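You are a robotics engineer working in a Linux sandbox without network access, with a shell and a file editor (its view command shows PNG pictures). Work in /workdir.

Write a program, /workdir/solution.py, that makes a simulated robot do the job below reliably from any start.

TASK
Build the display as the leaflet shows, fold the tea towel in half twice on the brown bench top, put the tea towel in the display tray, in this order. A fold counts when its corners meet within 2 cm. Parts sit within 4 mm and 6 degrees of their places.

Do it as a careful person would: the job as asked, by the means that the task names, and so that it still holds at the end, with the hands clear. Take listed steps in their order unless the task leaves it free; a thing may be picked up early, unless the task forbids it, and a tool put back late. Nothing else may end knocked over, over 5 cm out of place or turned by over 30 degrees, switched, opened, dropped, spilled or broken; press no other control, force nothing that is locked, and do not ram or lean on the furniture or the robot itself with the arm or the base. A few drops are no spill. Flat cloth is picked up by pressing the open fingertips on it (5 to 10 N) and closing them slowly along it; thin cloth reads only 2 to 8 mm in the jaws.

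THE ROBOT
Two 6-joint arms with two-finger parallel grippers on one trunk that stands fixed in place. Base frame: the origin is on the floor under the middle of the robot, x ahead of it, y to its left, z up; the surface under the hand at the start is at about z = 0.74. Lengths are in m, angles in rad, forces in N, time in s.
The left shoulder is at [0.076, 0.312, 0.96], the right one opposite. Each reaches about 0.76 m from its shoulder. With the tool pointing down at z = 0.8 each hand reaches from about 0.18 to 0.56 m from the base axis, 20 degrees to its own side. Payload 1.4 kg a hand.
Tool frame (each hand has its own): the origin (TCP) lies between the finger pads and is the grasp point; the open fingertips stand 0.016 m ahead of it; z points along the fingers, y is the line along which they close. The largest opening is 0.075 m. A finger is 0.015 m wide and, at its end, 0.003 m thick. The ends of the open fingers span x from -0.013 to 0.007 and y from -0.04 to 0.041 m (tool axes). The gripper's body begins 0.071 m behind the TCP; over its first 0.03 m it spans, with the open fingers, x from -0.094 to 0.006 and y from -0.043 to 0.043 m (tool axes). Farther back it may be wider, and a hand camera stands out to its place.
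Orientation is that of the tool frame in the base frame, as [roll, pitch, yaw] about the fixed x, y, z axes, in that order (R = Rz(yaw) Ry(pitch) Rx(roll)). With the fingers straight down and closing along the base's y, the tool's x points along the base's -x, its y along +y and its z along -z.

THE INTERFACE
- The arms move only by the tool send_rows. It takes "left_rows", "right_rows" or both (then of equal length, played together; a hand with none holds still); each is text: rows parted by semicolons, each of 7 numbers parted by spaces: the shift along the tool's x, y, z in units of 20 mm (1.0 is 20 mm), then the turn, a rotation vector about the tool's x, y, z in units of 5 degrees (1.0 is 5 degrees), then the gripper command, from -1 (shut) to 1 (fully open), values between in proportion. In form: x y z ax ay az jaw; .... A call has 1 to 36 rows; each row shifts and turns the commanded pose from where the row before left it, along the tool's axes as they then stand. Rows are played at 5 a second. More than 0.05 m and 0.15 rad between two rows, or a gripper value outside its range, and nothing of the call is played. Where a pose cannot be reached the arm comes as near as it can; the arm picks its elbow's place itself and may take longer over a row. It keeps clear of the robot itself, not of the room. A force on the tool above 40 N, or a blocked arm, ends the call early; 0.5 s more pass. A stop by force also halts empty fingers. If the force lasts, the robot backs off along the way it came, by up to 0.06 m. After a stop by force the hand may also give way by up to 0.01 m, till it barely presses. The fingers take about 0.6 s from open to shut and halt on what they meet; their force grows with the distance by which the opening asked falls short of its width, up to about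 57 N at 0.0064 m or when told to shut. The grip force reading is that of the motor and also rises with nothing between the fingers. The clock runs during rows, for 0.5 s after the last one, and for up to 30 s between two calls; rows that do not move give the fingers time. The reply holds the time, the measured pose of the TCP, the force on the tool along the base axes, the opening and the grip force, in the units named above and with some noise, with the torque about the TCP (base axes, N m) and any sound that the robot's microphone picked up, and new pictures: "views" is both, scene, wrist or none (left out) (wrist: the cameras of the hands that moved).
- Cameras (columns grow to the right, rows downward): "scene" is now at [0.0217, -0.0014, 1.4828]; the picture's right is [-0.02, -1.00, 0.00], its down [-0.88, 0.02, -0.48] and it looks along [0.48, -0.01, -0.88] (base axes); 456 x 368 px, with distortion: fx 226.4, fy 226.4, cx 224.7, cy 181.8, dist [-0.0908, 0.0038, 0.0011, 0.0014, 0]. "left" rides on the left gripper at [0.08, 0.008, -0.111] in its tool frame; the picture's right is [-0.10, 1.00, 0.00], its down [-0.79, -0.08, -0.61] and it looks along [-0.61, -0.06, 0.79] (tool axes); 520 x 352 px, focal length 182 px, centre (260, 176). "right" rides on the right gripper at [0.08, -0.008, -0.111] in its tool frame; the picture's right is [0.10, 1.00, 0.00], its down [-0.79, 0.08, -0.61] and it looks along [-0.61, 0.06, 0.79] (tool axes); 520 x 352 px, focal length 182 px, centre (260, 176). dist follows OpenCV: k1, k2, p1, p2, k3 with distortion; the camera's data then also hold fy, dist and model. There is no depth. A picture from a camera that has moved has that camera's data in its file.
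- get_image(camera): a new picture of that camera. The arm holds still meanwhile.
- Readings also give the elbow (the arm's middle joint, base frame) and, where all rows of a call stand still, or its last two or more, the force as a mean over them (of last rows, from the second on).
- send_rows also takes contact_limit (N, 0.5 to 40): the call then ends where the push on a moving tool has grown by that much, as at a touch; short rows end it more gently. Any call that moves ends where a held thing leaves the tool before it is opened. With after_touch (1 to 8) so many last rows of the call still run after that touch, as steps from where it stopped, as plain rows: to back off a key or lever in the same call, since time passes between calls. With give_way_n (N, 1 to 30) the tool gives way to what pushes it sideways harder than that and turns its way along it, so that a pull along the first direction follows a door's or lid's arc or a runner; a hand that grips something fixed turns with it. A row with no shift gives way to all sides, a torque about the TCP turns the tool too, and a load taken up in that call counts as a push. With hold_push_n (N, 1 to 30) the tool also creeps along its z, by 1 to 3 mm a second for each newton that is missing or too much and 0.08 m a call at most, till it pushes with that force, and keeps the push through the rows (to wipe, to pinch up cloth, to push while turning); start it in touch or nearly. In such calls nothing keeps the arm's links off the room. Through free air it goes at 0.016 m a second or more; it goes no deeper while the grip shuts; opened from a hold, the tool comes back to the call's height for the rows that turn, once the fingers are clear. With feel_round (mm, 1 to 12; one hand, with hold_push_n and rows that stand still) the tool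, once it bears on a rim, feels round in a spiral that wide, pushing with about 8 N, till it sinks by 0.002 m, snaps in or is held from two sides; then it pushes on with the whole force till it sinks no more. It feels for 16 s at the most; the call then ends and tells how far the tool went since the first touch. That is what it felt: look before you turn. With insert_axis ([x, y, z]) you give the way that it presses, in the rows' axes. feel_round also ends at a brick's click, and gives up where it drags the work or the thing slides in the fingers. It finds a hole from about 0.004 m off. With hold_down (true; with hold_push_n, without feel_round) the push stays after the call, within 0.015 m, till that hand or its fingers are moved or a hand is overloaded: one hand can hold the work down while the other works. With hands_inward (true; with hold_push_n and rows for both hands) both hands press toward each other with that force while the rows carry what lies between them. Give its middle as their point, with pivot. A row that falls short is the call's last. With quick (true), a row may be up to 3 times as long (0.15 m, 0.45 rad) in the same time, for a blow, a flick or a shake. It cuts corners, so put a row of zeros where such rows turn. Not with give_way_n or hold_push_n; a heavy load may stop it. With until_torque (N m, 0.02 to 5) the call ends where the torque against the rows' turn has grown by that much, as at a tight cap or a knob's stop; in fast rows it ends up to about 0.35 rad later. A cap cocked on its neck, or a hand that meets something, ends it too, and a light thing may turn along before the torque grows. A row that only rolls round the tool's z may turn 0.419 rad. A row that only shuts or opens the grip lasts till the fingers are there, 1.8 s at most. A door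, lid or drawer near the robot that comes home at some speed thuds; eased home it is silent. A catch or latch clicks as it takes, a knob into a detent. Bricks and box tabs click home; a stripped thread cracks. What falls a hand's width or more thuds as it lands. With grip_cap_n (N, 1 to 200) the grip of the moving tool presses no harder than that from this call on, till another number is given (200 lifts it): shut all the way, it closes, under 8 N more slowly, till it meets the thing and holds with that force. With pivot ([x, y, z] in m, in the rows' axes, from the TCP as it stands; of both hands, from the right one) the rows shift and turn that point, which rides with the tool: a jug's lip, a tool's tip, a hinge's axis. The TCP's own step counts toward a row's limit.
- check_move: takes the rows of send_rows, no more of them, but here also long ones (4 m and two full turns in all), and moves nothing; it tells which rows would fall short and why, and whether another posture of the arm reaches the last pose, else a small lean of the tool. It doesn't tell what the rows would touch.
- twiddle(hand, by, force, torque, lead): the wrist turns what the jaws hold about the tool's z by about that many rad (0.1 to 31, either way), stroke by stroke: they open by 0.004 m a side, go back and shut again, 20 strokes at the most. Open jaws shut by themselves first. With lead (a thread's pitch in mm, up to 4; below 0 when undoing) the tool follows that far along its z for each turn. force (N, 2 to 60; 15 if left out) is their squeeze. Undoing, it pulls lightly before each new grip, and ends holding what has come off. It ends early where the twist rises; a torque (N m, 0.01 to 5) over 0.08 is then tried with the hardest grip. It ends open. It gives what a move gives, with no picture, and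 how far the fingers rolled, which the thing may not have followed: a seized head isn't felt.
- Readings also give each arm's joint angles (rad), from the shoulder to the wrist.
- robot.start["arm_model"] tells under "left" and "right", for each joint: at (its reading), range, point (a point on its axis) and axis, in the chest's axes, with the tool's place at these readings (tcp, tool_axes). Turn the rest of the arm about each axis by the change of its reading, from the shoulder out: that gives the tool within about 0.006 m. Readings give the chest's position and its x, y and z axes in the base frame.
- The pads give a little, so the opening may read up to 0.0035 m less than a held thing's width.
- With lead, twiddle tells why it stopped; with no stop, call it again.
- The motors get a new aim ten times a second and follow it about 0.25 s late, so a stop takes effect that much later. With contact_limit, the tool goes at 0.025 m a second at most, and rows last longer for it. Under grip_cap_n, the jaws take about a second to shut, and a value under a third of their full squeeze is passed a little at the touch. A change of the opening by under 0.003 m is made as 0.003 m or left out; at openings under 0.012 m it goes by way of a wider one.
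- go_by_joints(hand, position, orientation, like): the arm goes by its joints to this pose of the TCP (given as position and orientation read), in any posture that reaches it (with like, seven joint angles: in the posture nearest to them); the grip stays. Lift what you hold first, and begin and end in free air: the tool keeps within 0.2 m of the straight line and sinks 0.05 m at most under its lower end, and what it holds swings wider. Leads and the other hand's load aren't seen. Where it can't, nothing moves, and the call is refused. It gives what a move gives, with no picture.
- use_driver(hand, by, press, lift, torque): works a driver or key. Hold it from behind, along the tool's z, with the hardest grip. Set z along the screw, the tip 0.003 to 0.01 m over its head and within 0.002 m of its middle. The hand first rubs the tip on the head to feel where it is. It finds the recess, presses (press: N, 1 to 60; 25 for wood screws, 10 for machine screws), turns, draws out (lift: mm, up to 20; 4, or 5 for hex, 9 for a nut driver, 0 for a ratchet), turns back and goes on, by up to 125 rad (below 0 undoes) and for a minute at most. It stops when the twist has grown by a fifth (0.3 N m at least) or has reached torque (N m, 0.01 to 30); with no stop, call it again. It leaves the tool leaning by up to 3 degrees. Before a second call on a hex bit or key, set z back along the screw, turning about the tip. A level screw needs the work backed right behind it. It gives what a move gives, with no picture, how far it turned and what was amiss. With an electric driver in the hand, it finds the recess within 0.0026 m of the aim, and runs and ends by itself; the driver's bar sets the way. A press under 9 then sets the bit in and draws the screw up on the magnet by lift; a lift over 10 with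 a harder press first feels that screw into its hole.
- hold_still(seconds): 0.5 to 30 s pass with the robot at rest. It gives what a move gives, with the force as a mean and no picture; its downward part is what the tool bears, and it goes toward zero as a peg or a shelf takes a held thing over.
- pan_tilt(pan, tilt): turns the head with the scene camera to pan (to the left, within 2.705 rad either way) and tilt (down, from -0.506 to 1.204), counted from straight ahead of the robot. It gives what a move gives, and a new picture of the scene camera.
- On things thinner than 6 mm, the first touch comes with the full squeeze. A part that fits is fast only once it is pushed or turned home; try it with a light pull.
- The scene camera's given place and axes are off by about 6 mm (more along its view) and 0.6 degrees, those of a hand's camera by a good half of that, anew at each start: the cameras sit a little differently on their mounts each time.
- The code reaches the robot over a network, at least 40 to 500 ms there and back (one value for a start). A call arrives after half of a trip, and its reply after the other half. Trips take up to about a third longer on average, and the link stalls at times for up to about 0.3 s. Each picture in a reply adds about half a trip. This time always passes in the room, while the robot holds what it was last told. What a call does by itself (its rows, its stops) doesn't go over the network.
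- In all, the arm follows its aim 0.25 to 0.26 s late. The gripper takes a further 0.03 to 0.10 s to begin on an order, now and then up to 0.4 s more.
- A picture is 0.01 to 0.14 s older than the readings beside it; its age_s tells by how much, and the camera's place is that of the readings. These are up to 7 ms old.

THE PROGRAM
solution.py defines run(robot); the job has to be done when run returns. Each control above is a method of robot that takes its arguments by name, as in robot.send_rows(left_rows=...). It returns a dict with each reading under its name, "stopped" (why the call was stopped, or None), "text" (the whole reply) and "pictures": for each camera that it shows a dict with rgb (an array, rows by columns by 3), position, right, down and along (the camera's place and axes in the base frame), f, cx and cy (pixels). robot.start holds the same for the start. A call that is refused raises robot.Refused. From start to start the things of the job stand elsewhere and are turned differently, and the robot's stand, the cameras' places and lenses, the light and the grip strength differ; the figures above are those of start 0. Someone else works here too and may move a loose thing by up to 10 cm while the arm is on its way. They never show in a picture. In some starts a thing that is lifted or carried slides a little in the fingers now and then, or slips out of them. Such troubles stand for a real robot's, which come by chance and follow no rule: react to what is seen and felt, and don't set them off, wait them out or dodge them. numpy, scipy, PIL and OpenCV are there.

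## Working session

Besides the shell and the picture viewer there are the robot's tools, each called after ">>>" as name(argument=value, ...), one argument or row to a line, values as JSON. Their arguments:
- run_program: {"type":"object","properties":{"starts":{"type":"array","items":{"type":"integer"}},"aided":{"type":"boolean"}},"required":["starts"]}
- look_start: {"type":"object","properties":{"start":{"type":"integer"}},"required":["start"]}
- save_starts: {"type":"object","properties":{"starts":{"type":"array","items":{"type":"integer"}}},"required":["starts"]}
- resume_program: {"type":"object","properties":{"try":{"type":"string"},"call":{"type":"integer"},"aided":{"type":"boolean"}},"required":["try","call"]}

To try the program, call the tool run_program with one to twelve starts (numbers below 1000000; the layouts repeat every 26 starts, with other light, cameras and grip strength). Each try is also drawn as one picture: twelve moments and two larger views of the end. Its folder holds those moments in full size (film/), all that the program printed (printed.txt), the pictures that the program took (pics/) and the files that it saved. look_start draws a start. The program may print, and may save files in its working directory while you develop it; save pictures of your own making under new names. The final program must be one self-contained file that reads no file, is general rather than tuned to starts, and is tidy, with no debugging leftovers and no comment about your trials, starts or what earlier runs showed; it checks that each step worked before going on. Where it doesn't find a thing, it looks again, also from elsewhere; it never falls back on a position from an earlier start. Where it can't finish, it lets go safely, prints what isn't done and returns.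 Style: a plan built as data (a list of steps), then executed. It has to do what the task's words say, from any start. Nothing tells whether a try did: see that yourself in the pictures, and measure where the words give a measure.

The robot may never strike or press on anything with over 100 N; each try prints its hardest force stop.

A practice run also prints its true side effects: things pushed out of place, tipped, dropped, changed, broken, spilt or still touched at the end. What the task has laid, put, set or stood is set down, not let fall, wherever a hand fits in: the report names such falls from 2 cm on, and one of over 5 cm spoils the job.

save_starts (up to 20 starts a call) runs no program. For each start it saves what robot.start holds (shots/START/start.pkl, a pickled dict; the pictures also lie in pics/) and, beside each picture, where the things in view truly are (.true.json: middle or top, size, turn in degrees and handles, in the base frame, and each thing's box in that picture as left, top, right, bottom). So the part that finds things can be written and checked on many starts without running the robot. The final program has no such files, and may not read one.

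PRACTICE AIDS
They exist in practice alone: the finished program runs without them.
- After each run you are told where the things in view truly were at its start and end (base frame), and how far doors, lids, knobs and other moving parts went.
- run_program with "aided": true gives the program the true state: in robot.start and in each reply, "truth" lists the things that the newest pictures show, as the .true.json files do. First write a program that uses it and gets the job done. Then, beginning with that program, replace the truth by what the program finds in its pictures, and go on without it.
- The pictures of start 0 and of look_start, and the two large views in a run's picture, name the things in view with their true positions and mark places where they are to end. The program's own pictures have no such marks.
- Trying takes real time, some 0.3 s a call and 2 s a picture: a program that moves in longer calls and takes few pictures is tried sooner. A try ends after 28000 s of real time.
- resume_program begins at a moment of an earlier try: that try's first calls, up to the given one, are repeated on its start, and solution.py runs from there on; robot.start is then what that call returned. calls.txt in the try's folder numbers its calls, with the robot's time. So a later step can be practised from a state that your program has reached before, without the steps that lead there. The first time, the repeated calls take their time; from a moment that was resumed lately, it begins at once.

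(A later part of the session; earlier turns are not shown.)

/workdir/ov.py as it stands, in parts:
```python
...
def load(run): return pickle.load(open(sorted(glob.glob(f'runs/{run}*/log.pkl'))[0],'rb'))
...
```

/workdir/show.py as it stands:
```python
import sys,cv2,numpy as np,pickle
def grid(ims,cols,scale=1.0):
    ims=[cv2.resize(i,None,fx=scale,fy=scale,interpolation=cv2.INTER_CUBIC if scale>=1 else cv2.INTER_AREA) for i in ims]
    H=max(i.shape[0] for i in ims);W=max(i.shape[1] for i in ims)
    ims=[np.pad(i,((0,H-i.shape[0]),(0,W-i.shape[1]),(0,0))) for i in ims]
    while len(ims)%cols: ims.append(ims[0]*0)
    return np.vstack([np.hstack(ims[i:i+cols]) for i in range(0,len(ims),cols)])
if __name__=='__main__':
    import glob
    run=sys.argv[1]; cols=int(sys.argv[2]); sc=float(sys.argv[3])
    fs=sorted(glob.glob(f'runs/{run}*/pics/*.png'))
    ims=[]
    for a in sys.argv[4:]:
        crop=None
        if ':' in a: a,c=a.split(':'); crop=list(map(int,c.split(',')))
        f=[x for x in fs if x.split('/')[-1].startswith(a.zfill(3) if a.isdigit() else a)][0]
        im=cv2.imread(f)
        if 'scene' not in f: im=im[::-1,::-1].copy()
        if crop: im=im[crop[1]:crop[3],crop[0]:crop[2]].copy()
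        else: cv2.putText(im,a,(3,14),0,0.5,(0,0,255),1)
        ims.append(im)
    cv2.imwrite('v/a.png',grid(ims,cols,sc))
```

```bash
cd /workdir && cat runs/010_start39/printed.txt; python3 - <<'E'
import pickle,cv2,numpy as np
from show import grid
L=pickle.load(open('runs/010_start39/log.pkl','rb'));ims=[]
for e in L:
    im=np.asarray(e['pic']['rgb'])[:,:,::-1]
    if e['cam']!='scene': im=im[::-1,::-1][:, 30:490]
    else: im=cv2.resize(im[80:270,110:358],None,fx=1.85,fy=1.85,interpolation=cv2.INTER_CUBIC)
    im=im.copy();cv2.putText(im,e['cam']+' '+e['tag'],(3,12),0,0.45,(0,0,255),1);ims.append(im)
cv2.imwrite('v/a.png',grid(ims[1:],4,1))
E
```

```text
/workdir/runs/010_start39
0 [[229, -223, 741], [546, -227, 745], [554, 235, 741], [237, 238, 741]] 0.745 1.0
right [ 0.245 -0.204  0.756] [-0.6  0.5  3.8] 0.0394
left [0.257 0.222 0.756] [ 0.3 -0.8  3.8] 0.039
shut [[221, -223, 741], [534, -223, 745], [537, 239, 741], [235, 235, 744]] 0.758 1.0
top [[375, -218, 869], [531, -217, 745], [514, 244, 741], [392, 220, 873]] 0.891 0.55
None [0.0022, 0.0024]
end [[511, -221, 765], [531, -217, 745], [513, 243, 741], [528, 219, 766]] 0.784 0.45
None [0.0022, 0.0022]
done [[504, -227, 748], [532, -217, 741], [512, 243, 741], [519, 226, 749]] 0.768 0.45
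```

View /workdir/v/a.png

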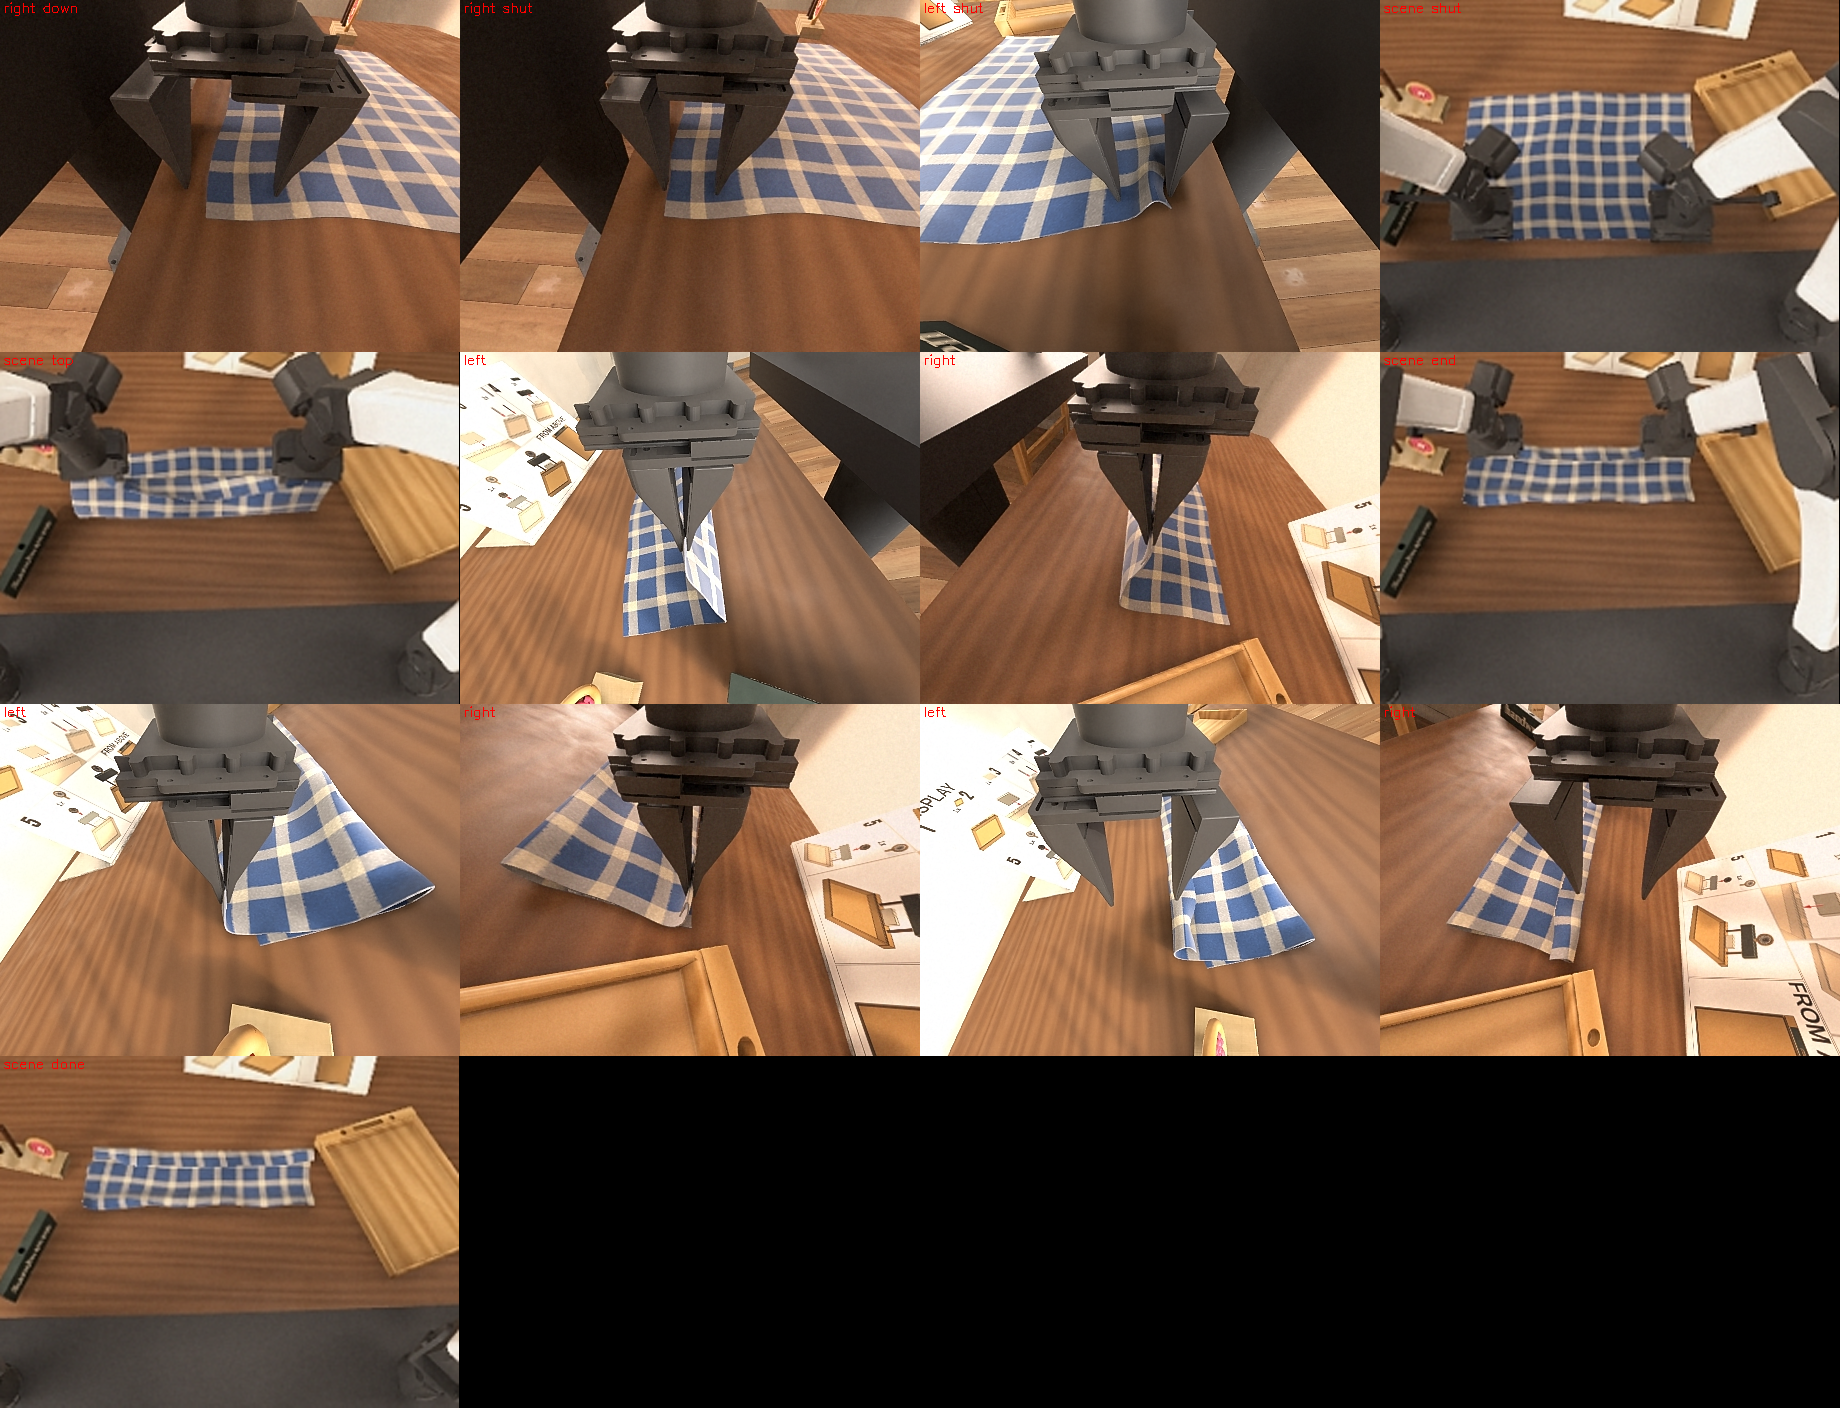

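```bash
cd /workdir && wc -l src/*.py exp/*.py && cat src/a_kin.py src/h_rig.py
```

```text
   137 src/a_kin.py
    96 src/c_solid.py
   110 src/d_view.py
   125 src/e_belief.py
    88 src/f_shapes.py
   111 src/g_match.py
   211 src/h_rig.py
   206 src/i_world.py
   141 src/j_moves.py
   111 src/k_survey.py
    57 src/l_grasps.py
   136 src/m_hands.py
   285 src/n_display.py
    27 src/z_main.py
   102 exp/cal.py
    17 exp/cal3.py
    19 exp/dev.py
    48 exp/dev2.py
    12 exp/e1.py
    21 exp/e2.py
    35 exp/e3.py
    26 exp/e4.py
    28 exp/e5.py
    30 exp/e6.py
    16 exp/e7.py
    28 exp/e8.py
    85 exp/harness.py
    12 exp/ins.py
    16 exp/ins2.py
    21 exp/ins3.py
    13 exp/ins4.py
    15 exp/ins5.py
    26 exp/ins6.py
     9 exp/stiff.py
  2420 total
import time
from functools import cache
from itertools import islice

import cv2
import numpy as np
from scipy import ndimage
from scipy.spatial import ConvexHull
from scipy.spatial.transform import Rotation

UP = np.array([0.0, 0.0, 1.0])
SIDE = {"left": -1.0, "right": 1.0}
Q_LOW = np.array([-2.583, -1.535, 0.035, -1.535, 0.035, -2.059])
Q_HIGH = np.array([3.019, 2.059, 3.054, 1.535, 3.106, 2.059])
TOOL_AT_ZERO = np.array([[0.0, 0, 1], [0, 1, 0], [-1, 0, 0]])
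WRIST_TO_TCP = np.array([0.044, 0.0, 0.1663])
UPPER, FORE, FORE_BEND, WRIST = 0.264, 0.25224, 0.24017, 0.074


def unit(v):
    v = np.asarray(v, float)
    return v / np.linalg.norm(v)


def rot(v):
    return cv2.Rodrigues(np.asarray(v, float))[0]


def rotvec(R):
    return Rotation.from_matrix(R).as_rotvec()


def rx(a):
    c, s = np.cos(a), np.sin(a)
    return np.array([[1, 0, 0], [0, c, -s], [0, s, c]])


def ry(a):
    c, s = np.cos(a), np.sin(a)
    return np.array([[c, 0, s], [0, 1, 0], [-s, 0, c]])


def rz(a):
    c, s = np.cos(a), np.sin(a)
    return np.array([[c, -s, 0], [s, c, 0], [0, 0, 1]])


def pose(p=(0, 0, 0), R=None):
    T = np.eye(4)
    T[:3, 3] = p
    if R is not None:
        T[:3, :3] = R
    return T


def inv(T):
    return pose(-T[:3, :3].T @ T[:3, 3], T[:3, :3].T)


def apply(T, pts):
    return np.asarray(pts, float) @ T[:3, :3].T + T[:3, 3]


def shifted(T, d):
    return pose(T[:3, 3] + d, T[:3, :3])


def wrap(a):
    return (a + np.pi) % (2 * np.pi) - np.pi


def tool_axes(heading, tilt=0.0):
    """Fingers down, the camera looking along `heading`; `tilt` swings the fingers that way."""
    return rz(heading) @ ry(np.pi / 2 - tilt) @ TOOL_AT_ZERO


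def arm_base(side):
    return np.array([0.06, -0.3 * SIDE[side], 0.96])


def links(side, q):
    """Shoulder, elbow, wrist joint, wrist centre and the tool's pose for six joint angles."""
    s = SIDE[side]
    A = rz(s * q[0])
    shoulder = arm_base(side) + A[:, 0] * 0.02
    elbow = shoulder + A @ np.array([np.sin(q[1]), 0, np.cos(q[1])]) * UPPER
    a = q[1] + q[2] - FORE_BEND
    joint = elbow + A @ np.array([np.sin(a), 0, np.cos(a)]) * FORE
    B = A @ ry(q[1] + q[2] + q[3] - np.pi / 2)
    centre = joint + B[:, 0] * WRIST
    R = B @ rz(-s * (q[4] - np.pi / 2)) @ rx(s * q[5]) @ TOOL_AT_ZERO
    return shoulder, elbow, joint, centre, pose(centre + R @ WRIST_TO_TCP, R)


def fk(side, q):
    return links(side, q)[4]


def ik(side, T):
    """Elbow-up joint angles for a tool pose, or None where the arm is too short."""
    s = SIDE[side]
    R = T[:3, :3]
    w = T[:3, 3] - R @ WRIST_TO_TCP - arm_base(side)
    azimuth = np.arctan2(w[1], w[0])
    M = rz(-azimuth) @ R @ TOOL_AT_ZERO.T
    pitch = np.arctan2(-M[2, 0], M[0, 0])
    yaw = np.arcsin(np.clip(M[1, 0], -1, 1))
    roll = np.arctan2(-M[1, 2], M[1, 1])
    r = np.hypot(w[0], w[1]) - 0.02 - WRIST * np.cos(pitch)
    z = w[2] + WRIST * np.sin(pitch)
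    c = (r * r + z * z - UPPER ** 2 - FORE ** 2) / (2 * UPPER * FORE)
    if abs(c) > 1:
        return None
    bend = np.arccos(c)
    q1 = np.arctan2(r, z) - np.arctan2(FORE * np.sin(bend), UPPER + FORE * np.cos(bend))
    q2 = bend + FORE_BEND
    return np.array([s * azimuth, q1, q2, pitch + np.pi / 2 - q1 - q2, np.pi / 2 - s * yaw, s * roll])


def blend(A, B, t):
    R = rot(rotvec(B[:3, :3] @ A[:3, :3].T) * t) @ A[:3, :3]
    return pose(A[:3, 3] + (B[:3, 3] - A[:3, 3]) * t, R)


def gap(A, B):
    """Distance and angle between two poses."""
    return np.linalg.norm(A[:3, 3] - B[:3, 3]), np.linalg.norm(rotvec(A[:3, :3].T @ B[:3, :3]))


def line(A, B, stride=0.025, turn=0.1):
    d, a = gap(A, B)
    n = max(1, int(np.ceil(max(d / stride, a / turn))))
    return [blend(A, B, (k + 1) / n) for k in range(n)]


def heading_of(v):
    return np.arctan2(v[1], v[0])


OPENING = 0.075
DEAD_BAND = np.radians([[-0.53, -1.45, -0.9, -0.9, -0.7, -0.7], [0.5, 1.2, 0.6, 0.7, 0.6, 0.65]])
BACKLASH = np.radians([0.16, 0, 0, 0, 0, 0])
STIFFNESS = np.array([80.0, 80, 80, 15, 10, 10])
SLACK = spread(1.5, 0.35)


class Trouble(Exception):
    """A step did not work out."""


def jaw_for(width):
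    return float(np.clip(2 * width / OPENING - 1, -1, 1))


def motor_pose(reply, side):
    return pose(reply[side + "_position"], Rotation.from_euler("xyz", reply[side + "_orientation"]).as_matrix())


def joint_readings(reply, side):
    """The six joint angles, taken from the tool's pose where that gives them more finely."""
    q = np.delete(np.array(reply[side + "_joint angles"], float), 2)
    finer = ik(side, motor_pose(reply, side))
    return finer if finer is not None and np.abs(finer - q).max() < 0.004 else q


class Arm:
    """One arm: what its motors report, the aim that it was last given, and its calibrated frames."""

    def __init__(self, side, belief, start):
        self.side, self.belief = side, belief
        self.joints = Joints(belief, side, joint_readings(start, side))
        self.hand = Frame(belief, self.joints, pose(), SLACK)
        mount = inv(motor_pose(start, side)) @ stated_pose(start["pictures"][side])
        self.camera = Frame(belief, self.hand, mount, spread(3.0, 0.4))
        self.aim, self.aim_known, self.jaw, self.holding = self.q, True, 1.0, 0.0
        self.band, self.way, self.turned = DEAD_BAND.copy(), np.zeros(6), self.q
        self.read(start)

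    @property
    def q(self):
        return self.joints.q

    @property
    def tool(self):
        return self.hand.T

    def read(self, reply):
        """Takes new readings; the farther the arm has gone, the less is known of its slack."""
        motors = joint_readings(reply, self.side)
        q = self.turned = np.clip(self.turned, motors - BACKLASH, motors + BACKLASH)
        gone = np.linalg.norm(q - self.q)
        if gone > 0.003:
            keep = np.exp(-gone / 0.7)
            self.hand.local = blend(pose(), self.hand.local, keep)
            self.belief.forget(self.hand, SLACK * (1.02 - keep ** 2), keep)
        self.joints.q = q
        self.width = reply[self.side + "_gripper_width"]
        self.force = np.array(reply[self.side + "_contact_force"])

    def solve(self, T):
        """The motor readings at which the tool truly stands at T, or None."""
        q = ik(self.side, inv(self.joints.parent.T) @ T @ inv(self.hand.local))
        return None if q is None else q - self.joints.local

    def need(self, T):
        q = self.solve(T)
        if q is None:
            raise Trouble(f"the {self.side} arm cannot reach {T[:3, 3].round(3)}")
        return q

    def pressing(self, T, point, force):
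        """The joint angles to aim at, so that the tool, held up at T by a touch at a point, presses with this force."""
        q, local = self.need(T), apply(inv(T), point)
        levers = np.array([apply(self.tool_at(q + turn), local) - apply(self.tool_at(q), local) for turn in np.eye(6) * 1e-5])
        return q + levers @ force / 1e-5 / STIFFNESS

    def ease(self, T):
        """How far (rad) the arm stays from its limits and from full stretch with the tool at T."""
        q = self.solve(T)
        if q is None:
            return -1.0
        return min((q - Q_LOW).min(), (Q_HIGH - q).min(), 0.5 * (q[2] - FORE_BEND - 0.15))

    def comfort(self, T):
        """Rates a pose: higher away from the limits and with a straighter wrist."""
        ease = self.ease(T)
        return ease if ease < 0 else min(ease, 0.35) - 0.05 * np.abs(self.solve(T)[4:] - (np.pi / 2, 0)).sum()

    def tool_at(self, q):
        return self.joints.parent.T @ fk(self.side, q + self.joints.local) @ self.hand.local

    def solids(self, q, width):
        """The hand's and the links' solids at these joint angles; the upper arm comes last."""
        base = self.joints.parent.T
        return (hand_solids(self.side, self.tool_at(q), width)
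                + [(s, base @ T) for s, T in link_solids(self.side, q + self.joints.local)])

    def aims_for(self, qs):
        """Aims that lead each joint by its friction band, so that the arm itself follows qs."""
        aims, here, self.way = [], self.q, np.zeros(6)
        idle = np.radians(0.12)
        lead = np.clip(self.aim - self.q, self.band[0] + idle, self.band[1] - idle)
        for q in qs:
            going = np.abs(q - here) > np.radians(0.07)
            way = np.where(going, np.sign(q - here), self.way)
            self.way, self.turned = way, np.where(way != self.way, here, self.turned)
            here = np.where(going, q, here)
            aims.append(here + np.where(self.way == 0, lead, np.where(self.way > 0, self.band[1], self.band[0])))
        return aims

    def learn(self):
        """After a move through free air, the lead of each joint that was to move shows its band's edge."""
        for edge, way in enumerate((-1, 1)):
            change = np.where(self.way == way, self.aim - self.q - self.band[edge], 0)
            self.band[edge] += change
            self.band[1 - edge] += 0.4 * change
        self.band = np.clip(self.band, DEAD_BAND - np.radians(0.9), DEAD_BAND + np.radians(0.9))


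class Rig:
    """Both arms and the calls that move them."""

    def __init__(self, robot, belief):
        self.robot = robot
        self.arm = {side: Arm(side, belief, robot.start) for side in SIDE}
        self.stopped, self.text = None, ""

    def take(self, reply):
        for arm in self.arm.values():
            arm.read(reply)
        self.stopped, self.text = reply["stopped"], reply["text"]
        return reply

    def rows_for(self, aims, jaws):
        """Joint aims and jaw commands, cut into steps that the robot accepts."""
        count = max(len(a) for a in aims.values())
        tracks, rows = {}, {side: [] for side in aims}
        for side, a in aims.items():
            arm = self.arm[side]
            j = list(jaws.get(side, [arm.jaw]))
            tracks[side] = [np.r_[arm.aim, arm.jaw]] + [np.r_[a[min(k, len(a) - 1)], j[min(k, len(j) - 1)]]
                                                        for k in range(count)]
        for k in range(count):
            gaps = [gap(fk(side, t[k]), fk(side, t[k + 1])) for side, t in tracks.items()]
            parts = 1 + int(max(max(d / 0.042, a / 0.13) for d, a in gaps))
            for side, t in tracks.items():
                rows[side] += list(np.linspace(t[k], t[k + 1], parts + 1)[1:])
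        return rows

    def play(self, aims, jaws=None, **options):
        """Sends joint aims, one list per arm. Returns whether all of them were played."""
        rows = self.rows_for(aims, jaws or {})
        for first in range(0, len(rows[next(iter(rows))]), 36):
            text = {}
            for side in rows:
                poses = [fk(side, self.arm[side].aim)] + [fk(side, row) for row in rows[side][first:first + 36]]
                lines = []
                for A, B, row in zip(poses, poses[1:], rows[side][first:]):
                    D = inv(A) @ B
                    numbers = [*(D[:3, 3] / 0.02), *(rotvec(D[:3, :3]) / np.radians(5)), np.clip(row[6], -1, 1)]
                    lines.append(" ".join(f"{v:.5f}" for v in numbers))
                text[side + "_rows"] = "; ".join(lines)
            self.take(self.robot.send_rows(**text, **options))
            for side in rows:
                arm, last = self.arm[side], rows[side][first:first + 36][-1]
                arm.aim, arm.jaw = last[:6], last[6]
                if self.stopped or "hold_push_n" in options:
                    arm.aim, arm.aim_known = arm.q, False
            if self.stopped:
                return False
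        return True

    def resync(self, side):
        """Gives the arm its own place as its aim, after a call that left the aim unknown."""
        arm = self.arm[side]
        q, M = arm.q, fk(side, arm.q)
        angles = Rotation.from_matrix(M[:3, :3]).as_euler("xyz")
        self.take(self.robot.go_by_joints(hand=side, position=M[:3, 3].tolist(), orientation=angles.tolist(),
                                          like=np.insert(q, 2, 0.0).tolist()))
        arm.aim, arm.aim_known, arm.band = q, True, DEAD_BAND.copy()

    def track(self, paths, jaws=None, free=True, **options):
        """Moves the arms through lists of joint angles; `free` says that they touch nothing."""
        aims = {side: self.arm[side].aims_for(qs) for side, qs in paths.items()}
        done = self.play({side: a + a[-1:] for side, a in aims.items()}, jaws, **options)
        if done and free:
            for side in paths:
                self.arm[side].learn()
        return done

    def follow(self, paths, **options):
        """Moves the tools through lists of poses."""
        return self.track({side: [self.arm[side].need(T) for T in poses] for side, poses in paths.items()}, **options)

    def move(self, side, T, stride=0.02, turn=0.1, **options):
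        return self.follow({side: line(self.arm[side].tool, T, stride, turn)}, **options)

    def settle(self, goals, within=0.001, tries=4):
        """Corrects small misses of the tools in free air."""
        for _ in range(tries):
            off = {side: [T] for side, T in goals.items() if np.dot(gap(self.arm[side].tool, T), (1, 0.06)) > within}
            if not off:
                return
            self.follow(off)

    def set_jaws(self, widths, rows=1, rest=3, **options):
        jaws = {s: np.linspace(self.arm[s].jaw, jaw_for(w), rows + 1)[1:] for s, w in widths.items()}
        return self.play({s: [self.arm[s].aim] * (rows + rest) for s in widths}, jaws, **options)
```

```bash
cd /workdir && cat src/i_world.py src/j_moves.py
```

```text
STANDING = spread(np.array([12, 12, 0.3]), np.array([0.05, 0.05, 6]))
UNEVEN = spread(np.array([2, 2, 1]), np.array([1.5, 1.5, 3]))
SEATED = spread(np.array([0.5, 0.4, 0.4]), np.array([1.2, 1.2, 1.2]))
JAW_SHADE = slabs((-0.06, 0.005, -0.02, 0.02, -0.06), (-0.06, 0.005, -0.02, 0.02, 0.016))
FINGERTIP = np.array([0.0047, 0.002, 0.0164])


class Thing(Frame):
    """A rigid thing in the room."""

    def __init__(self, belief, name, shape):
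        super().__init__(belief, None, pose(), STANDING)
        self.name, self.shape, self.known, self.play = name, shape, False, STANDING

    def put(self, parent, T, doubt, play):
        """Believes the thing to be at T, fixed to a parent; `play` is how far it may come to shift there."""
        self.reset(parent, T, doubt)
        self.known, self.play = True, play

    @property
    def solids(self):
        return placed(self.shape.solids, self.T) if self.known else []

    @property
    def middle(self):
        return apply(self.T, self.shape.middle)


def doubt_about(point, R, doubt, T):
    """A doubt given about a point along the axes R, in the axes of a thing at T."""
    A = np.linalg.solve(twist_map(T), twist_map(pose(point, R)))
    return A @ doubt @ A.T


def on_bench(T, rest=pose()):
    """The pose near T at which a thing lies flat on the bench, in one of its ways to rest."""
    flat = pose(UP * BENCH_Z, rz(heading_of(T[:3, :3] @ rest[0, :3]))) @ rest
    return shifted(flat, (T - flat)[:3, 3] * (1, 1, 0))


class Sighting:
    """Points of a frame and the pixels at which they were seen."""

    def __init__(self, points, uv):
        self.points, self.uv = np.repeat(points, 2, 0), np.repeat(uv, 2, 0)
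        self.normals, self.weights = np.tile(np.eye(2), (len(uv), 1)), np.full(2 * len(uv), 1 / 0.4 ** 2)


class World:
    """What is known of the robot and the things around it, and how pictures add to that."""

    def __init__(self, robot):
        self.belief = Belief()
        self.rig = Rig(robot, self.belief)
        self.arm = self.rig.arm
        self.neck = Frame(self.belief, None, stated_pose(robot.start["pictures"]["scene"]), spread(0.5, 0.05))
        self.head = Frame(self.belief, self.neck, pose(), spread(np.array([6, 6, 10]), 0.6))
        self.things = [Thing(self.belief, name, shape) for name, shape in (
            ("leaflet", LEAFLET), ("tray", TRAY), ("post block", BLOCK), ("sign", SIGN), ("label", LABEL),
            ("hoop", HOOP), ("first post", POST), ("second post", POST))]
        self.leaflet, self.tray, self.block, self.sign, self.label, self.hoop, *self.posts = self.things
        self.towel, self.rail_votes = None, 0.0

    def picture(self, camera):
        picture = self.rig.robot.get_image(camera=camera)["pictures"][camera]
        return View(picture, self.head if camera == "scene" else self.arm[camera].camera)

    def turn_head(self, pan, tilt):
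        picture = self.rig.take(self.rig.robot.pan_tilt(pan=pan, tilt=tilt))["pictures"]["scene"]
        self.neck.local = stated_pose(picture)
        return View(picture, self.head)

    def screens(self, view, thing=None):
        """Everything that can hide a thing in this view."""
        out = [(s, T, 0.001) for other in self.things if other is not thing for s, T in other.solids]
        out += [(s, T, 0.004) for s, T in BEAM[:1]]
        for arm in self.arm.values():
            if view.camera is arm.camera:
                out += [(s, T, 0.002) for s, T in fingers(arm.tool, arm.width) + placed(PALM, arm.tool)]
                if thing and thing.shape is POST and thing.parent is arm.hand:
                    out.append((JAW_SHADE, arm.tool, 0.0))
            else:
                out += [(s, T, 0.004) for s, T in arm.solids(arm.q, arm.width)]
        return out

    def sight_fingertips(self, side):
        """Calibrates where the hand's camera sits from its open fingertips before a light wall."""
        arm, view = self.arm[side], self.picture(side)
        tips = np.array([FINGERTIP * (1, s, 1) + (0, s * arm.width / 2, 0) for s in (-1, 1)])
        grey, found = view.rgb.mean(2), []
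        offsets = np.stack(np.meshgrid(*[np.arange(-14, 14, 0.25)] * 2), -1)
        for tip in tips:
            guess, back = view.project(apply(arm.tool, [tip, tip - (0.01, 0, 0.02)]))
            patch = sample(grey, guess + offsets)
            labels, _ = ndimage.label(patch < (np.percentile(patch, 3) + np.percentile(patch, 70)) / 2)
            finger = offsets[labels == 1 + np.bincount(labels.ravel(), minlength=2)[1:].argmax()]
            if not len(finger):
                return False
            reach = finger @ unit(guess - back)
            found.append(guess + finger[reach > reach.max() - 0.6].mean(0))
        return self.belief.fuse(view, arm.hand, Sighting(tips, np.array(found)), 20)

    def see(self, view, thing):
        """Refines the pose of a thing near where it is believed. Returns whether it was recognised, None if hidden."""
        shape, screens = thing.shape, self.screens(view, thing)
        shown, whole = (len(in_sight(view, shape, thing.T, some)[0]) for some in (screens, []))
        if not thing.known or shown < max(15, 0.3 * whole):
            return None
        if shape is HOOP and abs(unit(thing.middle - view.T[:3, 3]) @ thing.T[:3, 1]) < 0.3:
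            return None
        doubt = self.belief.between(thing, view.camera) + spread(0.7, 0.4)
        match = max((Match(view, shape, anneal(view, shape, thing.T, 2 * doubt, screens, stages), doubt, screens)
                     for stages in (FINE, COARSE)), key=lambda match: match.merit)
        if match.quality < 0.75:
            wide = doubt + thing.play
            moved = Match(view, shape, anneal(view, shape, thing.T, wide, screens), wide, screens)
            if moved.good and moved.merit > match.merit + 0.18:
                self.belief.forget(thing, thing.play, 1.0)
                match = moved
        if match.good and not self.belief.fuse(view, thing, match, 35):
            self.belief.forget(thing, thing.play, 1.0)
            return self.belief.fuse(view, thing, match, 70)
        return match.good if match.count >= 15 else None

    def orient_tray(self, view):
        """Counts what a picture tells about which end of the tray has the rail, and turns the belief if need be."""
        tray, screens = self.tray, self.screens(view, self.tray)
        for sign, T in ((1, tray.T), (-1, tray.T @ pose(R=rz(np.pi)))):
            holes, rail = (apply(T, [(x, RAIL_Y, RAIL_Z) for x in xs]) for xs in ((-HOLE_X, -0.02, 0.02, HOLE_X), (-0.09, 0.09)))
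            uv = view.project(np.r_[holes, rail])
            if view.shows(uv).all() and not hidden(view.T[:3, 3], holes, screens).any():
                light = sample(view.tones(), uv)[:, 2]
                self.rail_votes += sign * (light[4:].mean() - light[:4].mean() - 0.2)
        if self.rail_votes < 0:
            tray.put(None, tray.T @ pose(R=rz(np.pi)), STANDING, STANDING)
            self.rail_votes *= -1
            self.see(view, tray)

    def seeds(self, view, thing, rest, near, radius):
        """Spots on the bench where the picture has the colour of a thing that rests this way."""
        shape, cell = thing.shape, 0.005
        z = BENCH_Z + apply(rest, shape.middle)[2]
        xs, ys = np.arange(0.12, 0.95, cell), np.arange(-0.85, 0.85, cell)
        P = np.stack(np.meshgrid(xs, ys, [z], indexing="ij"), -1).reshape(-1, 3)
        uv = view.project(P)
        tint, blue = (sample(view.tint(colour), uv) * view.shows(uv) for colour in (shape.colour, "blue"))
        size = 0.15 * np.ptp(shape.corners, axis=0).max() / cell
        blobs = (ndimage.gaussian_filter((tint - blue).reshape(len(xs), -1), size)
                 - 1.8 * ndimage.gaussian_filter(tint.reshape(len(xs), -1), 4 * size))
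        peaks = ((blobs == ndimage.maximum_filter(blobs, 7)) & (blobs > 0.02)).ravel()
        peaks = np.nonzero(peaks & (np.linalg.norm(P[:, :2] - near[:2], axis=1) < radius))[0]
        peaks = peaks[~hidden(view.T[:3, 3], P[peaks], self.screens(view, thing))]
        return P[peaks[np.argsort(-blobs.ravel()[peaks])[:10]]]

    def find(self, view, thing, near, radius, any_way=False, seeds=None):
        """Searches a part of the bench for a thing. Returns whether it was found."""
        shape, screens, guesses = thing.shape, self.screens(view, thing), []
        size = np.ptp(shape.corners, axis=0).max()
        shifts = lattice((-0.12 * size, 0.12 * size), (-0.12 * size, 0.12 * size), (0, 0), (7, 7, 1))
        for rest in shape.rests if any_way else shape.rests[:1]:
            for seed in self.seeds(view, thing, rest, near, radius) if seeds is None else seeds:
                tries = []
                for yaw in np.radians(np.arange(0, 360, 12)):
                    T = pose(R=rz(yaw)) @ rest
                    T = shifted(T, seed - apply(T, shape.middle))
                    scores = rate(view, shape, T, np.c_[shifts @ T[:3, :3], 0 * shifts], screens, 2.0)
                    tries.append((scores.max(), shifted(T, shifts[scores.argmax()]), rest))
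                guesses += sorted(tries, key=lambda guess: -guess[0])[:3]
        best, others = None, [s for other in self.things if other is not thing and not other.parent for s in other.solids]
        for _, T, rest in sorted(guesses, key=lambda guess: -guess[0])[:6]:
            play = doubt_about(apply(T, shape.middle), np.eye(3), STANDING + any_way * UNEVEN, T)
            doubt = play + doubt_about(apply(T, shape.middle), np.eye(3), spread(np.array([30 * size] * 2 + [2]), 0.6), T)
            T = anneal(view, shape, T, doubt, screens)
            for start in (T, T @ pose(R=rz(np.pi))) if shape is TRAY else (T,):
                match = Match(view, shape, start, doubt, screens)
                if match.good and match.score > 0.8 and (best is None or match.score > best[0].score) and (
                        any_way or clearance(placed(shape.solids, match.T), others) > -0.004):
                    best = match, on_bench(match.T, rest), play
        if best is None:
            return False
        thing.put(None, best[1], best[2], best[2])
        self.belief.fuse(view, thing, best[0])
        return True

    def cloth_map(self, view, cell):
        """The bench from above: places, how blue each one is, and whether the picture shows it."""
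        xs, ys = np.arange(0.1, 0.9, cell), np.arange(-0.8, 0.7, cell)
        P = np.stack(np.meshgrid(xs, ys, [BENCH_Z + 0.002], indexing="ij"), -1)[:, :, 0]
        uv = view.project(P)
        shown = view.shows(uv)
        shown[shown] = ~hidden(view.T[:3, 3], P[shown], self.screens(view))
        return P, uv, shown

    def find_towel(self, view):
        """Finds the towel's rough outline as the largest patch with its blue in it."""
        P, uv, shown = self.cloth_map(view, 0.004)
        blue = (sample(view.tint("blue"), uv) > 0.6) & shown
        pale = ndimage.binary_opening((sample(view.tones(), uv)[..., 0] > 0.33) & shown)
        labels, count = ndimage.label(pale & ndimage.binary_dilation(blue, iterations=4))
        votes = np.bincount(labels[blue], minlength=count + 2)[1:]
        if votes.max() < 300:
            return False
        self.towel = cv2.convexHull(P[labels == 1 + votes.argmax()][:, :2].astype(np.float32))[:, 0].astype(float)
        return True


OTHER = {"left": "right", "right": "left"}
SIGHT = np.array([-np.sin(0.26), 0, np.cos(0.26)])
EYE = np.array([0.08, 0, -0.111])


def viewpoint(target, distance, heading, tilt, aside=0.0):
    """The tool pose at which the hand's camera sees a target just past the fingers, or to one side of them."""
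    R = tool_axes(heading, tilt)
    return pose(target - R @ SIGHT * distance, rz(aside) @ R) @ pose(-EYE)


def drawn_back(T, distance):
    return T @ pose([0, 0, -distance])


def grow_trees(start, goal, passable):
    """Joint angles that lead from start to goal, found by growing a tree from each end; or None."""
    rng, trees = np.random.default_rng(0), [[[start]], [[goal]]]
    low = np.maximum(np.minimum(start, goal) - 0.8, Q_LOW + (0.05, 0.05, 0.45, 0.05, 0.05, 0.05))
    high = np.minimum(np.maximum(start, goal) + 0.8, Q_HIGH - 0.05)

    def nearest(tree, q):
        return min(tree, key=lambda branch: np.linalg.norm((branch[-1] - q) * (3, 3, 2, 1, 1, 0.7)))

    for k in range(500):
        aim = rng.uniform(low, high)
        branch = nearest(trees[k % 2], aim)
        q = branch[-1] + (aim - branch[-1]) * rng.uniform(0.05, 0.5)
        if passable(branch[-1], q):
            trees[k % 2].append(branch + [q])
            other = nearest(trees[1 - k % 2], q)
            if passable(q, other[-1]):
                way, stops = (branch + [q] + other[::-1])[::1 - 2 * (k % 2)], [start]
                while len(way) > 1:
                    way = way[next((j for j in range(len(way) - 1, 1, -1) if passable(way[0], way[j])), 1):]
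                    stops.append(way[0])
                return stops
    return None


class Mover:
    """Moves the arms through the room without touching what is known to be there."""

    def __init__(self, world):
        self.world, self.rig, self.arm = world, world.rig, world.arm
        self.care = 1.0

    def held(self, side):
        return [thing for thing in self.world.things if thing.parent is self.arm[side].hand]

    def obstacles(self, side, ignore=(), other_arm=True):
        other, held = self.arm[OTHER[side]], self.held(side)
        things = [s for thing in self.world.things if thing not in ignore and thing not in held for s in thing.solids]
        return things + BENCH + BEAM + (other.solids(other.q, other.width) if other_arm else [])

    def room(self, side, q, obstacles, width=None, enough=0.03, load=True):
        """The least distance of the arm, and what it holds, from the obstacles at these joint angles."""
        arm = self.arm[side]
        solids = arm.solids(q, arm.width if width is None else width)
        held = [s for thing in self.held(side) if load for s in placed(thing.shape.solids, arm.tool_at(q) @ thing.local)]
        return min(clearance(solids[:-1] + held, obstacles, enough), clearance(solids[:-3] + held, solids[-1:], enough))

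    def fits(self, side, T, obstacles, margin, ease=0.1, **options):
        """Whether a pose keeps its margins to obstacles and limits; both shrink with `care` when a plan is hard to find."""
        arm, margin = self.arm[side], max(margin * self.care, 0.0005)
        return arm.ease(T) > ease * self.care and self.room(side, arm.solve(T), obstacles, enough=margin, **options) >= margin

    def within_reach(self, side, T):
        """The pose, drawn in toward the shoulder as far as needed."""
        inward = unit((arm_base(side) - T[:3, 3]) * (1, 1, 0))
        for _ in range(20):
            if self.arm[side].ease(T) > 0.1:
                break
            T = shifted(T, inward * 0.015)
        return T

    def route(self, side, T):
        """A clear way to a pose, as joint angles, or None."""
        arm, obstacles = self.arm[side], self.obstacles(side)
        ends, poses = [arm.q, arm.need(T)], [arm.tool, T]
        rooms = [self.room(side, q, obstacles) for q in ends]

        def steps(a, b):
            count = 1 + int(max(gap(arm.tool_at(a), arm.tool_at(b))[0] / 0.025, np.abs(b - a).max() / 0.1))
            return list(np.linspace(a, b, count + 1)[1:])

        def clear(q):
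            away = [np.dot(gap(arm.tool_at(q), P), (1, 0.05)) for P in poses]
            need = min(margin, *(room - 0.003 + 12 * margin * d for room, d in zip(rooms, away)))
            return self.room(side, q, obstacles, enough=max(need, 0.001)) >= need

        def passable(a, b):
            path = steps(a, b)
            return all(clear(q) for q in path[3::4] + path[1::4] + path[::2])

        for margin in (0.025, 0.012):
            stops = None
            for lifts in ((), (0.04, 0.04), (0.1, 0.03), (0.03, 0.1), (0.1, 0.1), (0.17, 0.17)):
                detour = [self.within_reach(side, shifted(P, UP * lift)) for P, lift in zip(poses, lifts)]
                if all(arm.ease(P) > 0.02 for P in detour):
                    way = [ends[0], *map(arm.solve, detour), ends[1]]
                    if all(map(passable, way, way[1:])):
                        stops = way
                        break
            stops = stops or grow_trees(*ends, passable)
            if stops:
                return [q for a, b in zip(stops, stops[1:]) for q in steps(a, b)]
        return None

    def go(self, side, T):
        """Goes to a pose through free air."""
        if not self.arm[side].aim_known:
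            self.rig.resync(side)
        path = self.route(side, T)
        if path is None:
            raise Trouble(f"no clear way for the {side} arm")
        before = path[-2] if len(path) > 1 else self.arm[side].q
        path[-1:] = [before + (path[-1] - before) * share for share in (0.6, 0.9, 1.0)]
        if not self.rig.track({side: path}):
            raise Trouble(f"the {side} arm was stopped: {self.rig.stopped}")

    def park(self, side):
        """Takes a hand out to its own side, clear of the head's view."""
        self.go(side, pose([0.36, -0.56 * SIDE[side], 1.1], tool_axes(-0.35 * SIDE[side], 1.3)))

    def make_way(self, side, place):
        """Parks a hand that is near a place where the other one is to work."""
        if np.linalg.norm((self.arm[side].tool[:3, 3] - place)[:2]) < 0.35:
            self.park(side)

    def viewpoints(self, side, target, wishes, more_obstacles=()):
        """Clear poses near the wished (distance, heading from the shoulder's, tilt) that look at a target."""
        outward, obstacles = heading_of(target - arm_base(side)), self.obstacles(side) + list(more_obstacles)
        for distance, heading, tilt in wishes:
            for more in (0, 0.04, 0.08, 0.14):
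                T = self.within_reach(side, viewpoint(target, distance + more, outward + heading, tilt + more))
                if self.fits(side, T, obstacles, 0.03):
                    yield T
                    break
```

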